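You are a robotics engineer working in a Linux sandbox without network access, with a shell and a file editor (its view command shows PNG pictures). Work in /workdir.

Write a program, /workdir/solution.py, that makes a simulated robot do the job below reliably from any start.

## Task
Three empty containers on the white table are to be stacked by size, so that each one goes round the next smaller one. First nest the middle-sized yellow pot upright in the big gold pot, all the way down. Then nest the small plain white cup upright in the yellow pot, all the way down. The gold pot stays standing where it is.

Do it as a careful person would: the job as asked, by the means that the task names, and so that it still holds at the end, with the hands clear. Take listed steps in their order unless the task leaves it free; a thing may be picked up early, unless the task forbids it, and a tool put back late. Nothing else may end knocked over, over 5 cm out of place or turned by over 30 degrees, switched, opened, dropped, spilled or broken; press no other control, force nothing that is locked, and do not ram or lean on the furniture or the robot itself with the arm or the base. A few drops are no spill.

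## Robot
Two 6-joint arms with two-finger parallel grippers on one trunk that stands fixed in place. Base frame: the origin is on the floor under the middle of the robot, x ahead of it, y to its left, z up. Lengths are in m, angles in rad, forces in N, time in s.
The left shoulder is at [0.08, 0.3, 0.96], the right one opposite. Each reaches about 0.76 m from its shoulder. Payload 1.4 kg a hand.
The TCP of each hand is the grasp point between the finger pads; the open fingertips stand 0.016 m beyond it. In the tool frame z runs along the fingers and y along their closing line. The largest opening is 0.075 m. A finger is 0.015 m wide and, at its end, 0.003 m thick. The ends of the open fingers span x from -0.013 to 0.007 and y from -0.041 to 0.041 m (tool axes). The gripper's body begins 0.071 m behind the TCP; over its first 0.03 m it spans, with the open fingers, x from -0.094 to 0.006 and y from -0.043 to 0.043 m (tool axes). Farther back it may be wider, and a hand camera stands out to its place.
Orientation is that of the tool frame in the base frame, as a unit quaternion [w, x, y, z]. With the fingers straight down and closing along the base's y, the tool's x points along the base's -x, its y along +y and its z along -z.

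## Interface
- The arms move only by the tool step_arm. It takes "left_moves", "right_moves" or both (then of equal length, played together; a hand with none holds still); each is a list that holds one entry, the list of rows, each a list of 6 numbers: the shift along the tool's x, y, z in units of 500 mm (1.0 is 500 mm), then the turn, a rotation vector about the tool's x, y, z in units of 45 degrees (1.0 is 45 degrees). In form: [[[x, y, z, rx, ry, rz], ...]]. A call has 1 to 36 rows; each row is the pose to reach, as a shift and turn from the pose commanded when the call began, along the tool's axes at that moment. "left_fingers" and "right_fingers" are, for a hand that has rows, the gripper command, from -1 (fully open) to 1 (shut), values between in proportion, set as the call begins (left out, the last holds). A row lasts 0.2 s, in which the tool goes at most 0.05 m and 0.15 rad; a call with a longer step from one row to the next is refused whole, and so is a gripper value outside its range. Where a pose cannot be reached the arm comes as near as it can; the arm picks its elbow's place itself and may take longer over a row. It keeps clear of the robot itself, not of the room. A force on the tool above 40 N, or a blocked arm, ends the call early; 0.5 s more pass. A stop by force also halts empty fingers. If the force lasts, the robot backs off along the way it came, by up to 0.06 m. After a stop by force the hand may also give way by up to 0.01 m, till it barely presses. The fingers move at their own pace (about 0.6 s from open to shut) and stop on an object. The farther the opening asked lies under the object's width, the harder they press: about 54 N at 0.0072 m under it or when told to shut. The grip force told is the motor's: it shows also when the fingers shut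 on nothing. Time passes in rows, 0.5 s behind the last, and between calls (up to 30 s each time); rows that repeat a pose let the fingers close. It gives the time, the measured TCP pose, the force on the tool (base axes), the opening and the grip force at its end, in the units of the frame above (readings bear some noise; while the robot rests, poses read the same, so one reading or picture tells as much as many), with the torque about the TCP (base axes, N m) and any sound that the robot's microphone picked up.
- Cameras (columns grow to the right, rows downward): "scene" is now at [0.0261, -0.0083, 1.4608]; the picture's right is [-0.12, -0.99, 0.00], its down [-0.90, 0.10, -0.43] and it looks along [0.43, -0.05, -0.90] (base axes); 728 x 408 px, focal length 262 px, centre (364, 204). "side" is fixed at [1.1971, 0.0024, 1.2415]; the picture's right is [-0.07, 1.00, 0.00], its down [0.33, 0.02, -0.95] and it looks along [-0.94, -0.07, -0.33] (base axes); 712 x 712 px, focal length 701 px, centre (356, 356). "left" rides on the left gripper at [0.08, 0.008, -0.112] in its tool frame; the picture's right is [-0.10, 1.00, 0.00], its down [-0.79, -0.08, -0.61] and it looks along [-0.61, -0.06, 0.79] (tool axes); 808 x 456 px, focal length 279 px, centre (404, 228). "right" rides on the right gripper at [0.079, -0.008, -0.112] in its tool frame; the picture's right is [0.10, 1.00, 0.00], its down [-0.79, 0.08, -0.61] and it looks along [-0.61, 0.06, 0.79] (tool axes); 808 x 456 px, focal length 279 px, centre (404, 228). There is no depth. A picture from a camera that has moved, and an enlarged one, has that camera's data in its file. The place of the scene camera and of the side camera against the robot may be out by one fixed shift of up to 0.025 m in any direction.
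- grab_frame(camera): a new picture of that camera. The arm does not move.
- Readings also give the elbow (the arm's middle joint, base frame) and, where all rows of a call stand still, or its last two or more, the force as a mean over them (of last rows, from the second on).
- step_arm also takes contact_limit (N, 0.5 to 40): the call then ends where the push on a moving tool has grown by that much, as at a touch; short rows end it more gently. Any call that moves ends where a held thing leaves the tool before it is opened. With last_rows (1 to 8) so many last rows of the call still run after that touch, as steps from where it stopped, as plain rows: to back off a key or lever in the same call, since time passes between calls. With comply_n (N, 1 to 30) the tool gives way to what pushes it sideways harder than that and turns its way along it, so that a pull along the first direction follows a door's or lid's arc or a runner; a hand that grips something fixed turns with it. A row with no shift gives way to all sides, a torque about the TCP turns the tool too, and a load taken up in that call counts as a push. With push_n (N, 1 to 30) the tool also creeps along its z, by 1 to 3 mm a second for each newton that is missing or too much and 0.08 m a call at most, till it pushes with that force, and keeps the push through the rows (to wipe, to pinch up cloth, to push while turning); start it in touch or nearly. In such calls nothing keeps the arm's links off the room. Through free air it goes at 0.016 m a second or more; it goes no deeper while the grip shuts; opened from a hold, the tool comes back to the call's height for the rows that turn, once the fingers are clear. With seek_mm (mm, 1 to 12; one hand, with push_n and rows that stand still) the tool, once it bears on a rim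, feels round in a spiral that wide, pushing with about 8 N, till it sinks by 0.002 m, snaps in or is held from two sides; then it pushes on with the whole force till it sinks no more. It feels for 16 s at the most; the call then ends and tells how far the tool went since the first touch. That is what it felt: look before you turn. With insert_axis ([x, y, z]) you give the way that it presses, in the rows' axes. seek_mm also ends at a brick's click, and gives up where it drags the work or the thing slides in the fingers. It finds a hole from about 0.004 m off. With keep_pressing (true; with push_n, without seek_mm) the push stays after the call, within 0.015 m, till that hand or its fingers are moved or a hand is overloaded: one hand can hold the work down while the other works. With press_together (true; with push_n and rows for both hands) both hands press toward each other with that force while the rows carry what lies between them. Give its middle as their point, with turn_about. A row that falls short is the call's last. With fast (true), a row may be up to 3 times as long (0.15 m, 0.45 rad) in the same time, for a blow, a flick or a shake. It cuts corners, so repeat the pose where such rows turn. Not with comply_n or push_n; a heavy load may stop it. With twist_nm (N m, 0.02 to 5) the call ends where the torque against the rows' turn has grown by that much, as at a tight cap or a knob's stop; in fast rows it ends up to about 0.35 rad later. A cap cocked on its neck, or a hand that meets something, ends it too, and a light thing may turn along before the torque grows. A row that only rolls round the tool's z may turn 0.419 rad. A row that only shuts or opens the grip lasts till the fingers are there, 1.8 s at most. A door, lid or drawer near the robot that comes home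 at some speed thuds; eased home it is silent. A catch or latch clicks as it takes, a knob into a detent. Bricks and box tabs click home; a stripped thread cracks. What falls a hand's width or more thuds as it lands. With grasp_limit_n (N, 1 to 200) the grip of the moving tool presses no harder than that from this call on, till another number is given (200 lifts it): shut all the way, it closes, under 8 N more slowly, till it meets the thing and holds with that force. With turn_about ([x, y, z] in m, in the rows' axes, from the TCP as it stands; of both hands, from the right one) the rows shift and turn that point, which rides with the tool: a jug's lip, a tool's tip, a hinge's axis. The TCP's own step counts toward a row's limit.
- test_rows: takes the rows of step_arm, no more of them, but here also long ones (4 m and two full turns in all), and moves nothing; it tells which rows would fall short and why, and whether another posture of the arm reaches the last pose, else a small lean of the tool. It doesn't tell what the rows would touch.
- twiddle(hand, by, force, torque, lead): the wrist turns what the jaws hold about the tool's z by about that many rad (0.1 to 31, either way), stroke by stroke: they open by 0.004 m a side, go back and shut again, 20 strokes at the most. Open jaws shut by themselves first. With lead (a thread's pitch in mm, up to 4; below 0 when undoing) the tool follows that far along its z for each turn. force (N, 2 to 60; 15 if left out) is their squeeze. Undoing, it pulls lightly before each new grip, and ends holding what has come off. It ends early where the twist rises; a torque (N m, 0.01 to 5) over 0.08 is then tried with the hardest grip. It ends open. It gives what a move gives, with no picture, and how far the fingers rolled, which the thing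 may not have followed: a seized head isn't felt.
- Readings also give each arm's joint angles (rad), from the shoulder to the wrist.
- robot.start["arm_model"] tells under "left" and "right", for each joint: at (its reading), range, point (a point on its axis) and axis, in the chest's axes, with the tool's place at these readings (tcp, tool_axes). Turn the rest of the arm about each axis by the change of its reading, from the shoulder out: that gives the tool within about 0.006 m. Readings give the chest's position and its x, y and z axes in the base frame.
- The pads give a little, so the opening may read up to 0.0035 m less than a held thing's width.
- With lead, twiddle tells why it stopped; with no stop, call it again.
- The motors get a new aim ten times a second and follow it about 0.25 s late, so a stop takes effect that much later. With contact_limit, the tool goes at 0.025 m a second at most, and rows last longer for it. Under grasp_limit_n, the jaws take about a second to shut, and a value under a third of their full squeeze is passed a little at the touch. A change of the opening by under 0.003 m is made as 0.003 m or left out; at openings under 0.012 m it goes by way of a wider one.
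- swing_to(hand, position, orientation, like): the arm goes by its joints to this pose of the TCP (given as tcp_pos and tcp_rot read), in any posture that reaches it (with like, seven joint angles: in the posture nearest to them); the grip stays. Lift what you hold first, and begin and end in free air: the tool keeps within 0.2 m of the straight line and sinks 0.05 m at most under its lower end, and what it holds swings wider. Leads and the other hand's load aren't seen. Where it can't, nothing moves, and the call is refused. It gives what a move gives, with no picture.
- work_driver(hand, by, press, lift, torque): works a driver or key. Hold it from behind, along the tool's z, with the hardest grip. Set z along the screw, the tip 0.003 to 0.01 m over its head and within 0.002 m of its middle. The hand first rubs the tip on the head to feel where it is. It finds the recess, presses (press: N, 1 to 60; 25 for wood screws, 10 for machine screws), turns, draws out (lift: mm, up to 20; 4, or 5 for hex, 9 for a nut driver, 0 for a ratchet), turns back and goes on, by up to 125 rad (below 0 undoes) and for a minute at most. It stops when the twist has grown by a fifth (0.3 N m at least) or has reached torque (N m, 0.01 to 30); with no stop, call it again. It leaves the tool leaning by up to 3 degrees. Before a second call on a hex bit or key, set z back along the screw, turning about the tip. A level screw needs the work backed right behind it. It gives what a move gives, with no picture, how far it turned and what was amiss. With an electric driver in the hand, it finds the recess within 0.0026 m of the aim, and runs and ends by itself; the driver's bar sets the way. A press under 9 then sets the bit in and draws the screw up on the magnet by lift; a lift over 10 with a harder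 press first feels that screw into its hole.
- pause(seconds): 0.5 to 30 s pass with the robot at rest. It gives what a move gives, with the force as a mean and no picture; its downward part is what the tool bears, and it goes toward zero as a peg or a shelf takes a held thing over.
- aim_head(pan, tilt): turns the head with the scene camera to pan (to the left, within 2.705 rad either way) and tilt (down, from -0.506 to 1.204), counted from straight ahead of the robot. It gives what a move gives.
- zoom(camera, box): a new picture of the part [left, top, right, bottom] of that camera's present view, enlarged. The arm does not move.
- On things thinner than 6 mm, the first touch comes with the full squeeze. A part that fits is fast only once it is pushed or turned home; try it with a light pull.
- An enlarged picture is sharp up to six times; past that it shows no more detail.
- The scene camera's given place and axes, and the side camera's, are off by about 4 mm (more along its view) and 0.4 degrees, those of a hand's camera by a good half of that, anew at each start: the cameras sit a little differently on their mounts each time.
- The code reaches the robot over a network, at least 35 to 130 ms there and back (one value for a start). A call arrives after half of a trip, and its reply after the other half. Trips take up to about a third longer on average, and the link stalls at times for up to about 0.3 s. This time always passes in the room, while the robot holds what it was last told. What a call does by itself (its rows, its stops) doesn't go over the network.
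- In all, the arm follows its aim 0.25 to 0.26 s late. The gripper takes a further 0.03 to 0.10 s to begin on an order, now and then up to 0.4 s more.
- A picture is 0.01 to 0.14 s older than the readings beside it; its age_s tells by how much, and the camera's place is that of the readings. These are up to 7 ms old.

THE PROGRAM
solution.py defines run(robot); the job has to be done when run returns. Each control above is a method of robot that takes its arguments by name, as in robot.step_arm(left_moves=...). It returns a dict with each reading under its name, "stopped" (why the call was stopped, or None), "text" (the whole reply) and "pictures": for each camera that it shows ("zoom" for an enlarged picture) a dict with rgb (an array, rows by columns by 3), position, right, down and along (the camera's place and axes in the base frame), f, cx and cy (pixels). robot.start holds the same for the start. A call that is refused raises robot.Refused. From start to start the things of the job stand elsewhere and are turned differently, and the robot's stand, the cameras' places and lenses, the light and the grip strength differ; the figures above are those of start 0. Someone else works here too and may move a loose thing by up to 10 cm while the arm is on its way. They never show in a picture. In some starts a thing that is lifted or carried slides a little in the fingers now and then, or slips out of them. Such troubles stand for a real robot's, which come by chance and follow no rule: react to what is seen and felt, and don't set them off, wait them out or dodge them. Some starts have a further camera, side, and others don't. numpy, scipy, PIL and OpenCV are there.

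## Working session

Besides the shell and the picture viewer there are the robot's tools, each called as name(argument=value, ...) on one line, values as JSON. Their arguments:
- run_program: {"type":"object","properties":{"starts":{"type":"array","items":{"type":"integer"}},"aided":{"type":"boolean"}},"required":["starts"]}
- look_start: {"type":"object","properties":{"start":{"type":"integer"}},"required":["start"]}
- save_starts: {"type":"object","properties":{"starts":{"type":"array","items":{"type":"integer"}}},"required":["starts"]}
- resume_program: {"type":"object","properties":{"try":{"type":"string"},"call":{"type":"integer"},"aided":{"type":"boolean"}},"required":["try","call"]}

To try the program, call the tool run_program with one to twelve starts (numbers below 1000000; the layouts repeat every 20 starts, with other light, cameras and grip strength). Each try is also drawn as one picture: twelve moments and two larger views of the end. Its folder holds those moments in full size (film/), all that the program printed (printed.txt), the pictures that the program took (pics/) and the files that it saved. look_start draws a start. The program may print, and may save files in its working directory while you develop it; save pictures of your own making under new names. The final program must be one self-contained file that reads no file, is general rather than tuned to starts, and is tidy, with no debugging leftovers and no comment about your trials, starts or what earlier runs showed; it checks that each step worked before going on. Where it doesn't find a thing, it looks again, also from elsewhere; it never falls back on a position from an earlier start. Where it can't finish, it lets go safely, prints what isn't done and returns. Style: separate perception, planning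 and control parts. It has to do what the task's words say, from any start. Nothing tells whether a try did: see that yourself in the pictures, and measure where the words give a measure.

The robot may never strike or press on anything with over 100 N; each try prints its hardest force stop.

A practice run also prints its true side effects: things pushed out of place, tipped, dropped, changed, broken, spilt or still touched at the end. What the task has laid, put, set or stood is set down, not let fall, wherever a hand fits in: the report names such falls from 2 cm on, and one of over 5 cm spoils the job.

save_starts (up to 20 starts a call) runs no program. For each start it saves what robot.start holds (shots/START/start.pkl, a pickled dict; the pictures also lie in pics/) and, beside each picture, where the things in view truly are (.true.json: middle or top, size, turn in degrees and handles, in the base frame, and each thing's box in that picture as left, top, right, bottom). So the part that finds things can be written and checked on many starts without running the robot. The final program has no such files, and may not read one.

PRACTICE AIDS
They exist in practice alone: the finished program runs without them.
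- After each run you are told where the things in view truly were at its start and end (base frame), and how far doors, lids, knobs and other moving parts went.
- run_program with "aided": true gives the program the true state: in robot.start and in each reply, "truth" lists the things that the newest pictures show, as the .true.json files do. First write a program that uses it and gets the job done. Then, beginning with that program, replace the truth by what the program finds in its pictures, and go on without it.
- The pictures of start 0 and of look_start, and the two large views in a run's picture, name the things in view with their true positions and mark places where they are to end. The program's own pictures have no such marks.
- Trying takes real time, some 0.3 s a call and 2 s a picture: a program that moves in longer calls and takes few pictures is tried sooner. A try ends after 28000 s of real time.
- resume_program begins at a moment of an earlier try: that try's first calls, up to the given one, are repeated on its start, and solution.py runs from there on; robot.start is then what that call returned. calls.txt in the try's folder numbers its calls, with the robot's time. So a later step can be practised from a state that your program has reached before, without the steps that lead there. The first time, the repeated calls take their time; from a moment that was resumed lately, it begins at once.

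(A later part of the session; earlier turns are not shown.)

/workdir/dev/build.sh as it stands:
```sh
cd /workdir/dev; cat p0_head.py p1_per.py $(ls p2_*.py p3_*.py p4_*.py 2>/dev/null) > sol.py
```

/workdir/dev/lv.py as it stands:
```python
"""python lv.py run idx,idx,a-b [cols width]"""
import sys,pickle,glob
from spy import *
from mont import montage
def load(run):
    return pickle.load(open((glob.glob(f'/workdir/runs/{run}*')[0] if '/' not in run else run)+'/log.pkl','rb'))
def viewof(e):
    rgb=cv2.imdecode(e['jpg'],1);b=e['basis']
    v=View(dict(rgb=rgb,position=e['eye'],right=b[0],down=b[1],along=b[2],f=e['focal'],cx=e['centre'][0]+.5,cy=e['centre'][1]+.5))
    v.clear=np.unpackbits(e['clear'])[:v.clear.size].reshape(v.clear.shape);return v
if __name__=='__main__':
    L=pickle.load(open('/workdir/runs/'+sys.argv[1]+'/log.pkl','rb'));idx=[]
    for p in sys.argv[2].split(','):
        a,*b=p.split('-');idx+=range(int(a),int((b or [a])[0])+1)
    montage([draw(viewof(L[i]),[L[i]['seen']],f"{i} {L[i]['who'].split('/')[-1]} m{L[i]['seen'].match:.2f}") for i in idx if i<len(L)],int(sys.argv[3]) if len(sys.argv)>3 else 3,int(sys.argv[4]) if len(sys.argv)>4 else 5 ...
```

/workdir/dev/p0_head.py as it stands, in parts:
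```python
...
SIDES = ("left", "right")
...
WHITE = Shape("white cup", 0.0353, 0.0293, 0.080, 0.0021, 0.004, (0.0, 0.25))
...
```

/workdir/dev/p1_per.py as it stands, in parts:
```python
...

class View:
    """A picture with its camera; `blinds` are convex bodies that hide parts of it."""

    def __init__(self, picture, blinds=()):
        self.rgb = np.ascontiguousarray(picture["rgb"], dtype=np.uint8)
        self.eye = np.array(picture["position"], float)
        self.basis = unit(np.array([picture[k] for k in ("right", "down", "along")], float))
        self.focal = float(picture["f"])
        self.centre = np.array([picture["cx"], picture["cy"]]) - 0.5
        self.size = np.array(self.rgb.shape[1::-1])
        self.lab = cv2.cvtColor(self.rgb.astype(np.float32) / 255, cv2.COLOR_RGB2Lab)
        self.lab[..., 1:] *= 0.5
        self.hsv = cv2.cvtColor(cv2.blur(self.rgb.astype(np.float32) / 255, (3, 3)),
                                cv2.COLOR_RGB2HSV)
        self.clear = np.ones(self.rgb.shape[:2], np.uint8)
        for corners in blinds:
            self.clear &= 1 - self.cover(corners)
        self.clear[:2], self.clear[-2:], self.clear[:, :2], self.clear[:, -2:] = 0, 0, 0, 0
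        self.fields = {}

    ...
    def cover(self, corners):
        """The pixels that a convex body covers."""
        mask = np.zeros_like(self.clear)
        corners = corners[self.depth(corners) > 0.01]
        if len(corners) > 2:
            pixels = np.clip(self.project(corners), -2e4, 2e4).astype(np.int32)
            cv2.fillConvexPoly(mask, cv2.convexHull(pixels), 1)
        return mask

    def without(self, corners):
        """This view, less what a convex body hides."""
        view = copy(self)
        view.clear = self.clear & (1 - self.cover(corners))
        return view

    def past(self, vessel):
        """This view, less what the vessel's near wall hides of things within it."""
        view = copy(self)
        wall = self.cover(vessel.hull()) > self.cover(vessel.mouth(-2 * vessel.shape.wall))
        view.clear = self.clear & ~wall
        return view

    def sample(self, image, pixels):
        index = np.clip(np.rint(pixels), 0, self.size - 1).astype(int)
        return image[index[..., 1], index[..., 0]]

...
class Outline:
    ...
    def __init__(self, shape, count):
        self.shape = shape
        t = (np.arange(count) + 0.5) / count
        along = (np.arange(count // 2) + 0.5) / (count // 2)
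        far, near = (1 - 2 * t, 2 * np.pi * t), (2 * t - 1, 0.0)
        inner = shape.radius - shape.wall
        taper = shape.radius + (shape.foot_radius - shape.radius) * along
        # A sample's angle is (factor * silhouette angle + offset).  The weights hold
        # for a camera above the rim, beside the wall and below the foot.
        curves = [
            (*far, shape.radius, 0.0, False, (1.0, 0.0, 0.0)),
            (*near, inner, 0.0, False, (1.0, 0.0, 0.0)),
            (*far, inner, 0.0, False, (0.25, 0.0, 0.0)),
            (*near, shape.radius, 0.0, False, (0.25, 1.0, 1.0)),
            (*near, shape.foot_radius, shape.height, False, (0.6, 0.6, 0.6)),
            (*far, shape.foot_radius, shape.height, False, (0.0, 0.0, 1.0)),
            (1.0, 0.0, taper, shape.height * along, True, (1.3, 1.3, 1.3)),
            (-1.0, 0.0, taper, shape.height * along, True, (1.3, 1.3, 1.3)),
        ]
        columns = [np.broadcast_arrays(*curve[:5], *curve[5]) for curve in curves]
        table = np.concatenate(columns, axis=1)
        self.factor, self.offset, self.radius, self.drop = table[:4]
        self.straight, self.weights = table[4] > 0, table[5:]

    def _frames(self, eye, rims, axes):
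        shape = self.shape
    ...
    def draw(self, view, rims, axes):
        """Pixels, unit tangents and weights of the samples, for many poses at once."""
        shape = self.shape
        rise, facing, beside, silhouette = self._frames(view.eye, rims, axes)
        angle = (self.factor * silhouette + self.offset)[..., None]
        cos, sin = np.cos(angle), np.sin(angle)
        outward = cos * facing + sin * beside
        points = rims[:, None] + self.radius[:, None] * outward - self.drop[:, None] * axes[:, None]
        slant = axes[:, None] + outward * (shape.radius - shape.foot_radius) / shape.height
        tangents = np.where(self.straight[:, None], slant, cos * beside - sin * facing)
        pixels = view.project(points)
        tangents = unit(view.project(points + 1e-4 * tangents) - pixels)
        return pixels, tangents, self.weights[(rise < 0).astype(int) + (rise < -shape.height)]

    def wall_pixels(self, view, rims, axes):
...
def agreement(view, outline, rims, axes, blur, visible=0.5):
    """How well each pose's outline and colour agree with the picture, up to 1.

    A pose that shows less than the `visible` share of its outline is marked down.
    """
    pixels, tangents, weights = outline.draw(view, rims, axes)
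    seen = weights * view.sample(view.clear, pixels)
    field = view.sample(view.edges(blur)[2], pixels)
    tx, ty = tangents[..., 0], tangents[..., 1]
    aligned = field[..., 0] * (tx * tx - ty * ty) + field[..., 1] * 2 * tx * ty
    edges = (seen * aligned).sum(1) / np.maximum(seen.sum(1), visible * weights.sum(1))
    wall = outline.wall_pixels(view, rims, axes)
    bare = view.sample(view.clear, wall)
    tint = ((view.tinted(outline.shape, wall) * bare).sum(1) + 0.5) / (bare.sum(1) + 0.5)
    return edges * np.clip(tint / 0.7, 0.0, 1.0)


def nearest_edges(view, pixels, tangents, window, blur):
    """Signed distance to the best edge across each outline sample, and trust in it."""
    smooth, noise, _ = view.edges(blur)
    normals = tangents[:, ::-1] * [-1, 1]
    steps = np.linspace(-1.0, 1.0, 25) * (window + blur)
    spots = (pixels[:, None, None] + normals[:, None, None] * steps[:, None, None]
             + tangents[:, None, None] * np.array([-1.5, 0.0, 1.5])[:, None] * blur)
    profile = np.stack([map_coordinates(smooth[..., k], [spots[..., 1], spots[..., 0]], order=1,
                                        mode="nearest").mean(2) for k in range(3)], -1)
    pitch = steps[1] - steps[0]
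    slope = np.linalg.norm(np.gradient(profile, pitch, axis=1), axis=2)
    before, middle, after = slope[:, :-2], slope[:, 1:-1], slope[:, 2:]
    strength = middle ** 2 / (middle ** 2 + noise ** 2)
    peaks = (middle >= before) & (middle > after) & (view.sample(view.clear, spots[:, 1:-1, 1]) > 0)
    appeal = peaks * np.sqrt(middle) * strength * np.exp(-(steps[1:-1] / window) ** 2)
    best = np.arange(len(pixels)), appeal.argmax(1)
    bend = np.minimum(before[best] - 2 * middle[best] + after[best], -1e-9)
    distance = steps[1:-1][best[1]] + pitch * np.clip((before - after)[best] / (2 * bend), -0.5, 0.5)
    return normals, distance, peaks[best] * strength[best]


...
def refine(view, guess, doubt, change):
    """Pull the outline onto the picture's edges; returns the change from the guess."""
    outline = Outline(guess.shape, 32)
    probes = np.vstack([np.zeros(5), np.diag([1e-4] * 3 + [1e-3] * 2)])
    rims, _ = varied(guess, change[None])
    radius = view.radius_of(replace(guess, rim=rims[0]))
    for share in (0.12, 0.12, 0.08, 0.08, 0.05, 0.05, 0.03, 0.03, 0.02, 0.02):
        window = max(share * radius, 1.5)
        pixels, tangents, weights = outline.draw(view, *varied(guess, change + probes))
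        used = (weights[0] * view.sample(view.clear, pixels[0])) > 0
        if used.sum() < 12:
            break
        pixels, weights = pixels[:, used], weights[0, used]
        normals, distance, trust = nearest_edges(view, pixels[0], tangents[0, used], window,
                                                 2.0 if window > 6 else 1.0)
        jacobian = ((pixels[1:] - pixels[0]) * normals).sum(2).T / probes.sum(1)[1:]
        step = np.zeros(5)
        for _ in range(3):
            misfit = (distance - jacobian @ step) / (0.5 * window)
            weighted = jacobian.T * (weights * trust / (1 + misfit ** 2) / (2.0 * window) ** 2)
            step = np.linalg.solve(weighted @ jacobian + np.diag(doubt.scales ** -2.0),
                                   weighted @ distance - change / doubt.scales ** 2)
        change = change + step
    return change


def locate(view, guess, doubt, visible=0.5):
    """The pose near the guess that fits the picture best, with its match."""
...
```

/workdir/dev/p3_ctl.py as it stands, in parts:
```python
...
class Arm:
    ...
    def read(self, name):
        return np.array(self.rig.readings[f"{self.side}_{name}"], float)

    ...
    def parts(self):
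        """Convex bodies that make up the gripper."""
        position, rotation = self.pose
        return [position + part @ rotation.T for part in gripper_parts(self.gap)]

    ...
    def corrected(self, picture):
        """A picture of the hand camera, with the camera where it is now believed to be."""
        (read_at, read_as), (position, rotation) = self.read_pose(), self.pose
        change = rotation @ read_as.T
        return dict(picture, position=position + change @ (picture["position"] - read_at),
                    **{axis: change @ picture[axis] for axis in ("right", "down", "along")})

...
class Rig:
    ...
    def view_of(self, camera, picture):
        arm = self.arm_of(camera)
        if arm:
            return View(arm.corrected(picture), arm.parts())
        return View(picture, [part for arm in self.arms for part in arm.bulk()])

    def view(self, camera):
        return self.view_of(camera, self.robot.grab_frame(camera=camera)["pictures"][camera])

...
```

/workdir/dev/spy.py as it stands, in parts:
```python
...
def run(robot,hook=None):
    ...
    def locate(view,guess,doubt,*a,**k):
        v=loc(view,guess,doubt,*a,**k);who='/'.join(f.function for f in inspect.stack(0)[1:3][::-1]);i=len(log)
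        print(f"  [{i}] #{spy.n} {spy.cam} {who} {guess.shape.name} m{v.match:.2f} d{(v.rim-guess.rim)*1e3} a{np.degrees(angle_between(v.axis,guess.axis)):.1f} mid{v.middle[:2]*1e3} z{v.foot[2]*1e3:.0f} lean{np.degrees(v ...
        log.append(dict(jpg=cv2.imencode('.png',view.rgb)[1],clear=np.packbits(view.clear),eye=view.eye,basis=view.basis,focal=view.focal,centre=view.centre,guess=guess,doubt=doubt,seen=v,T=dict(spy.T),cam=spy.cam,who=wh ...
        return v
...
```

View /workdir/tmp/a.png

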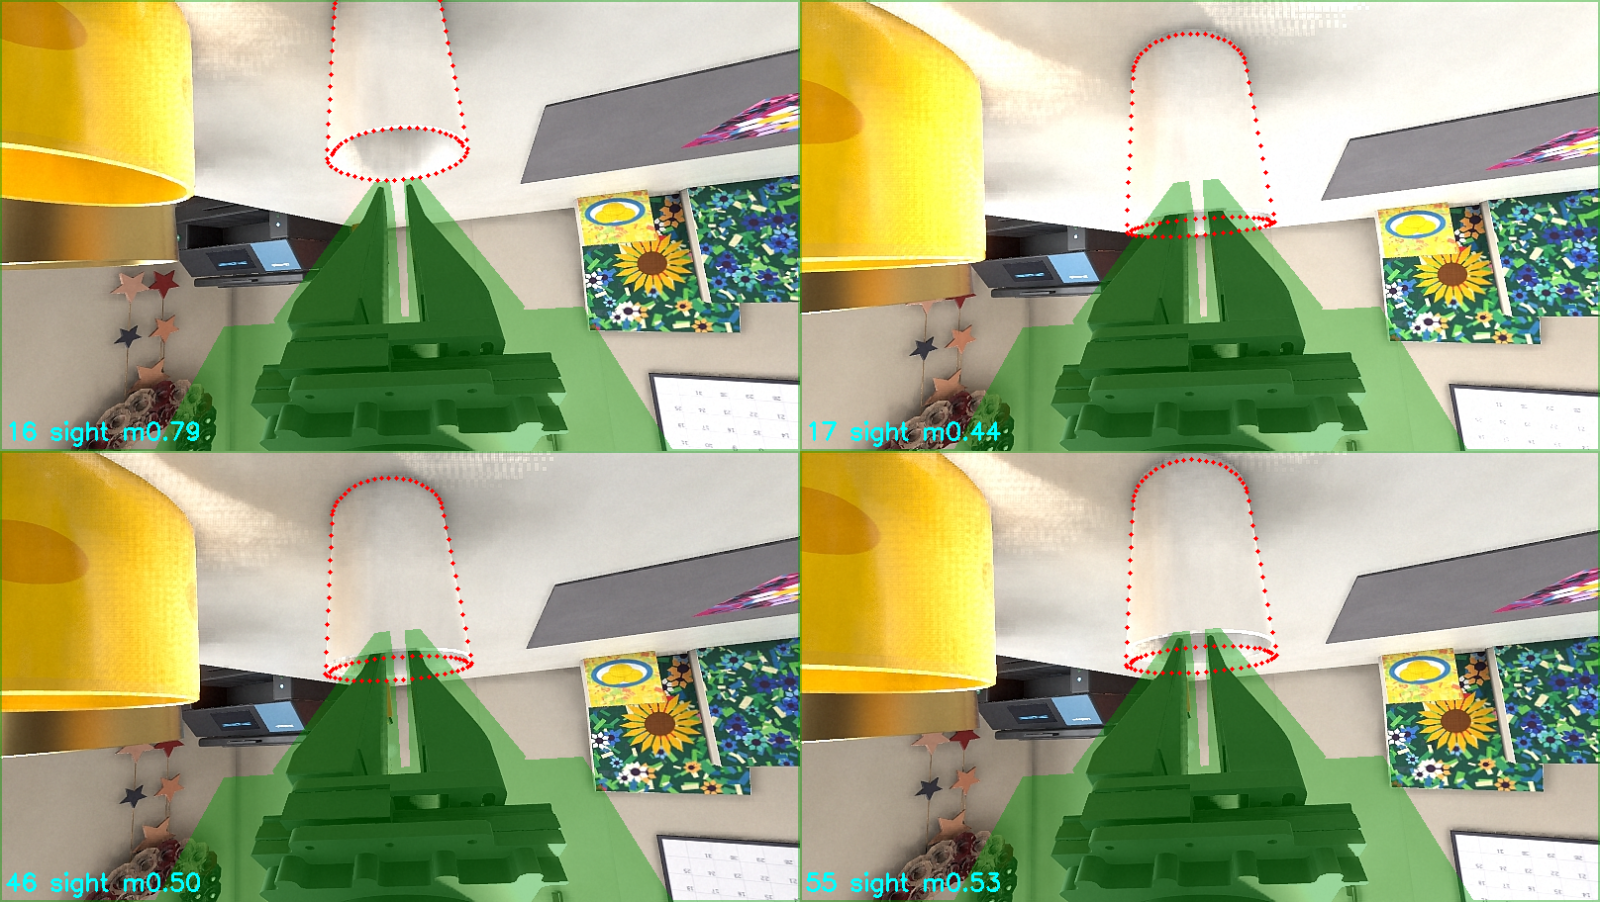

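```bash
cd /workdir/dev; python - <<'E'
def sub(f,a,b,n=1):
    s=open(f).read();assert s.count(a)>=1,(f,a);open(f,'w').write(s.replace(a,b) if n==0 else s.replace(a,b,n))
f='p1_per.py'
sub(f,'''    """A picture with its camera; `blinds` are convex bodies that hide parts of it."""

    def __init__(self, picture, blinds=()):''','''    """A picture with its camera.

    `blinds` are convex bodies that hide all that lies behind them.  `fingers` reach
    into a container from above and so hide only the far side of its rim.
    """

    def __init__(self, picture, blinds=(), fingers=()):''')
sub(f,'''        self.clear = np.ones(self.rgb.shape[:2], np.uint8)
        for corners in blinds:
            self.clear &= 1 - self.cover(corners)
        self.clear[:2], self.clear[-2:], self.clear[:, :2], self.clear[:, -2:] = 0, 0, 0, 0
''','''        self.clear = np.pad(np.full(self.size[::-1] - 4, FAR, np.uint8), 2)
        for corners in fingers:
            self.clear[self.cover(corners) & (self.clear == FAR)] = NEAR
        for corners in blinds:
            self.clear[self.cover(corners)] = HIDDEN
''')
sub(f,'class View:','HIDDEN, NEAR, FAR = 0, 1, 2     # how much of a container a pixel can show\n\n\nclass View:')
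sub(f,'''            cv2.fillConvexPoly(mask, cv2.convexHull(pixels), 1)
        return mask''','''            cv2.fillConvexPoly(mask, cv2.convexHull(pixels), 1)
        return mask > 0''')
sub(f,'view.clear = self.clear & (1 - self.cover(corners))','view.clear = self.clear * ~self.cover(corners)')
sub(f,'view.clear = self.clear & ~wall','view.clear = self.clear * ~wall')
sub(f,'''        curves = [
            (*far, shape.radius, 0.0, False, (1.0, 0.0, 0.0)),
            (*near, inner, 0.0, False, (1.0, 0.0, 0.0)),
            (*far, inner, 0.0, False, (0.25, 0.0, 0.0)),
            (*near, shape.radius, 0.0, False, (0.25, 1.0, 1.0)),
            (*near, shape.foot_radius, shape.height, False, (0.6, 0.6, 0.6)),
            (*far, shape.foot_radius, shape.height, False, (0.0, 0.0, 1.0)),
            (1.0, 0.0, taper, shape.height * along, True, (1.3, 1.3, 1.3)),
            (-1.0, 0.0, taper, shape.height * along, True, (1.3, 1.3, 1.3)),
        ]
        columns = [np.broadcast_arrays(*curve[:5], *curve[5]) for curve in curves]
        table = np.concatenate(columns, axis=1)
        self.factor, self.offset, self.radius, self.drop = table[:4]
        self.straight, self.weights = table[4] > 0, table[5:]
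''','''        curves = [
            (*far, shape.radius, 0.0, FAR, (1.0, 0.0, 0.0)),
            (*near, inner, 0.0, NEAR, (1.0, 0.0, 0.0)),
            (*far, inner, 0.0, FAR, (0.25, 0.0, 0.0)),
            (*near, shape.radius, 0.0, NEAR, (0.25, 1.0, 1.0)),
            (*near, shape.foot_radius, shape.height, NEAR, (0.6, 0.6, 0.6)),
            (*far, shape.foot_radius, shape.height, FAR, (0.0, 0.0, 1.0)),
            (1.0, 0.0, taper, shape.height * along, NEAR, (1.3, 1.3, 1.3)),
            (-1.0, 0.0, taper, shape.height * along, NEAR, (1.3, 1.3, 1.3)),
        ]
        columns = [np.broadcast_arrays(*curve[:5], *curve[5]) for curve in curves]
        table = np.concatenate(columns, axis=1)
        self.factor, self.offset, self.radius, self.drop, self.side = table[:5]
        self.weights = table[5:]
        self.straight = np.arange(table.shape[1]) >= table.shape[1] - 2 * len(along)
''')
sub(f,'''        return pixels, tangents, self.weights[(rise < 0).astype(int) + (rise < -shape.height)]
''','''        return pixels, tangents, self.weights[(rise < 0).astype(int) + (rise < -shape.height)]
''')
sub(f,'seen = weights * view.sample(view.clear, pixels)','seen = weights * (view.sample(view.clear, pixels) >= outline.side)')
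sub(f,'bare = view.sample(view.clear, wall)','bare = view.sample(view.clear, wall) == FAR')
sub(f,'def nearest_edges(view, pixels, tangents, window, blur):','def nearest_edges(view, pixels, tangents, sides, window, blur):')
sub(f,'''    peaks = (middle >= before) & (middle > after) & (view.sample(view.clear, spots[:, 1:-1, 1]) > 0)
''','''    shown = view.sample(view.clear, spots[:, 1:-1, 1]) >= sides[:, None]
    peaks = (middle >= before) & (middle > after) & shown
''')
sub(f,'used = (weights[0] * view.sample(view.clear, pixels[0])) > 0','used = (weights[0] > 0) & (view.sample(view.clear, pixels[0]) >= outline.side)')
sub(f,'''nearest_edges(view, pixels[0], tangents[0, used], window,
                                                 2.0 if window > 6 else 1.0)''','''nearest_edges(view, pixels[0], tangents[0, used], outline.side[used],
                                                 window, 2.0 if window > 6 else 1.0)''')
sub('p3_ctl.py','''            return View(arm.corrected(picture), arm.parts())''','''            *fingers, rail = arm.parts()
            return View(arm.corrected(picture), [rail], fingers)''')
sub('spy.py','clear=np.packbits(view.clear)',"clear2=cv2.imencode('.png',view.clear)[1]")
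sub('lv.py',"    v.clear=np.unpackbits(e['clear'])[:v.clear.size].reshape(v.clear.shape);return v","""    if 'clear2' in e: v.clear=cv2.imdecode(e['clear2'],0);return v
    c=np.unpackbits(e['clear'])[:v.clear.size].reshape(v.clear.shape);v.clear=c*2
    if e['cam'] in SIDES and not old:
        m=c==0;m[:2]=m[-2:]=False;m[:,:2]=m[:,-2:]=False;m[int(.70*len(m)):]=False;v.clear[m]=1
    return v""")
sub('lv.py','def viewof(e):','def viewof(e,old=False):')
E
bash build.sh
cat > t16.py <<'E'
from lv import *
from multiprocessing import Pool
def one(d):
    L=pickle.load(open(d+'/log.pkl','rb'));o=[]
    for i,e in enumerate(L):
        if e['cam'] in SIDES and e['who'].endswith('sight') and e['doubt'].sideways<.01 and e['guess'].shape==WHITE:
            f=locate(viewof(e),e['guess'],e['doubt']);o.append((d[-11:],i,e['doubt'].sideways,e['seen'].match,f.match,*(e['seen'].rim-e['guess'].rim)*1e3,*(f.rim-e['guess'].rim)*1e3))
    return o
R=sum(Pool(2).map(one,sorted(glob.glob('../runs/013_start*'))),[])
A=np.array([r[2:] for r in R]);np.set_printoptions(precision=2)
for k in (.008,.004):
    B=A[A[:,0]==k];print(k,len(B),'old',np.percentile(B[:,1],[0,5,25,50]),'new',np.percentile(B[:,2],[0,5,25,50]),'mean',B[:,3:].mean(0),'sd',B[:,3:].std(0))
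for r in R:
    if min(r[3:5])<.66: print(r[:2],np.array(r[2:]))
E
time python t16.py
```

```text
0.008 46 old [0.12 0.79 0.83 0.87] new [0.12 0.79 0.83 0.87] mean [ 0.2  -0.07 -0.33  0.2  -0.06 -0.33] sd [1.57 2.33 1.38 1.58 2.31 1.38]
0.004 50 old [0.44 0.54 0.73 0.77] new [0.57 0.67 0.76 0.79] mean [-0.2   0.38  0.04 -0.04  0.37 -0.26] sd [0.59 1.27 1.08 0.58 1.28 0.63]
('/013_start1', 17) [ 0.    0.44  0.57  1.48  1.42  1.67  1.65  1.47 -0.86]
('/013_start1', 25) [ 0.    0.61  0.65 -1.08 -0.57  1.06 -0.87 -0.51  1.49]
('/013_start1', 46) [ 0.    0.5   0.73 -1.41 -2.32  2.38 -0.24 -2.6  -0.22]
('/013_start1', 54) [ 0.    0.56  0.65 -0.4   0.2   3.86  0.75 -0.5  -0.38]
('/013_start1', 55) [ 0.    0.53  0.78 -0.8   0.68  3.17  0.79  0.12 -2.49]
('013_start10', 16) [  0.01   0.12   0.12   0.08 -10.25   4.99   0.08 -10.25   4.99]
('013_start16', 6) [ 0.01  0.17  0.16 -7.   -6.27 -1.9  -7.18 -5.92 -1.85]
real	0m18.411s
user	0m29.909s
sys	0m1.459s
```

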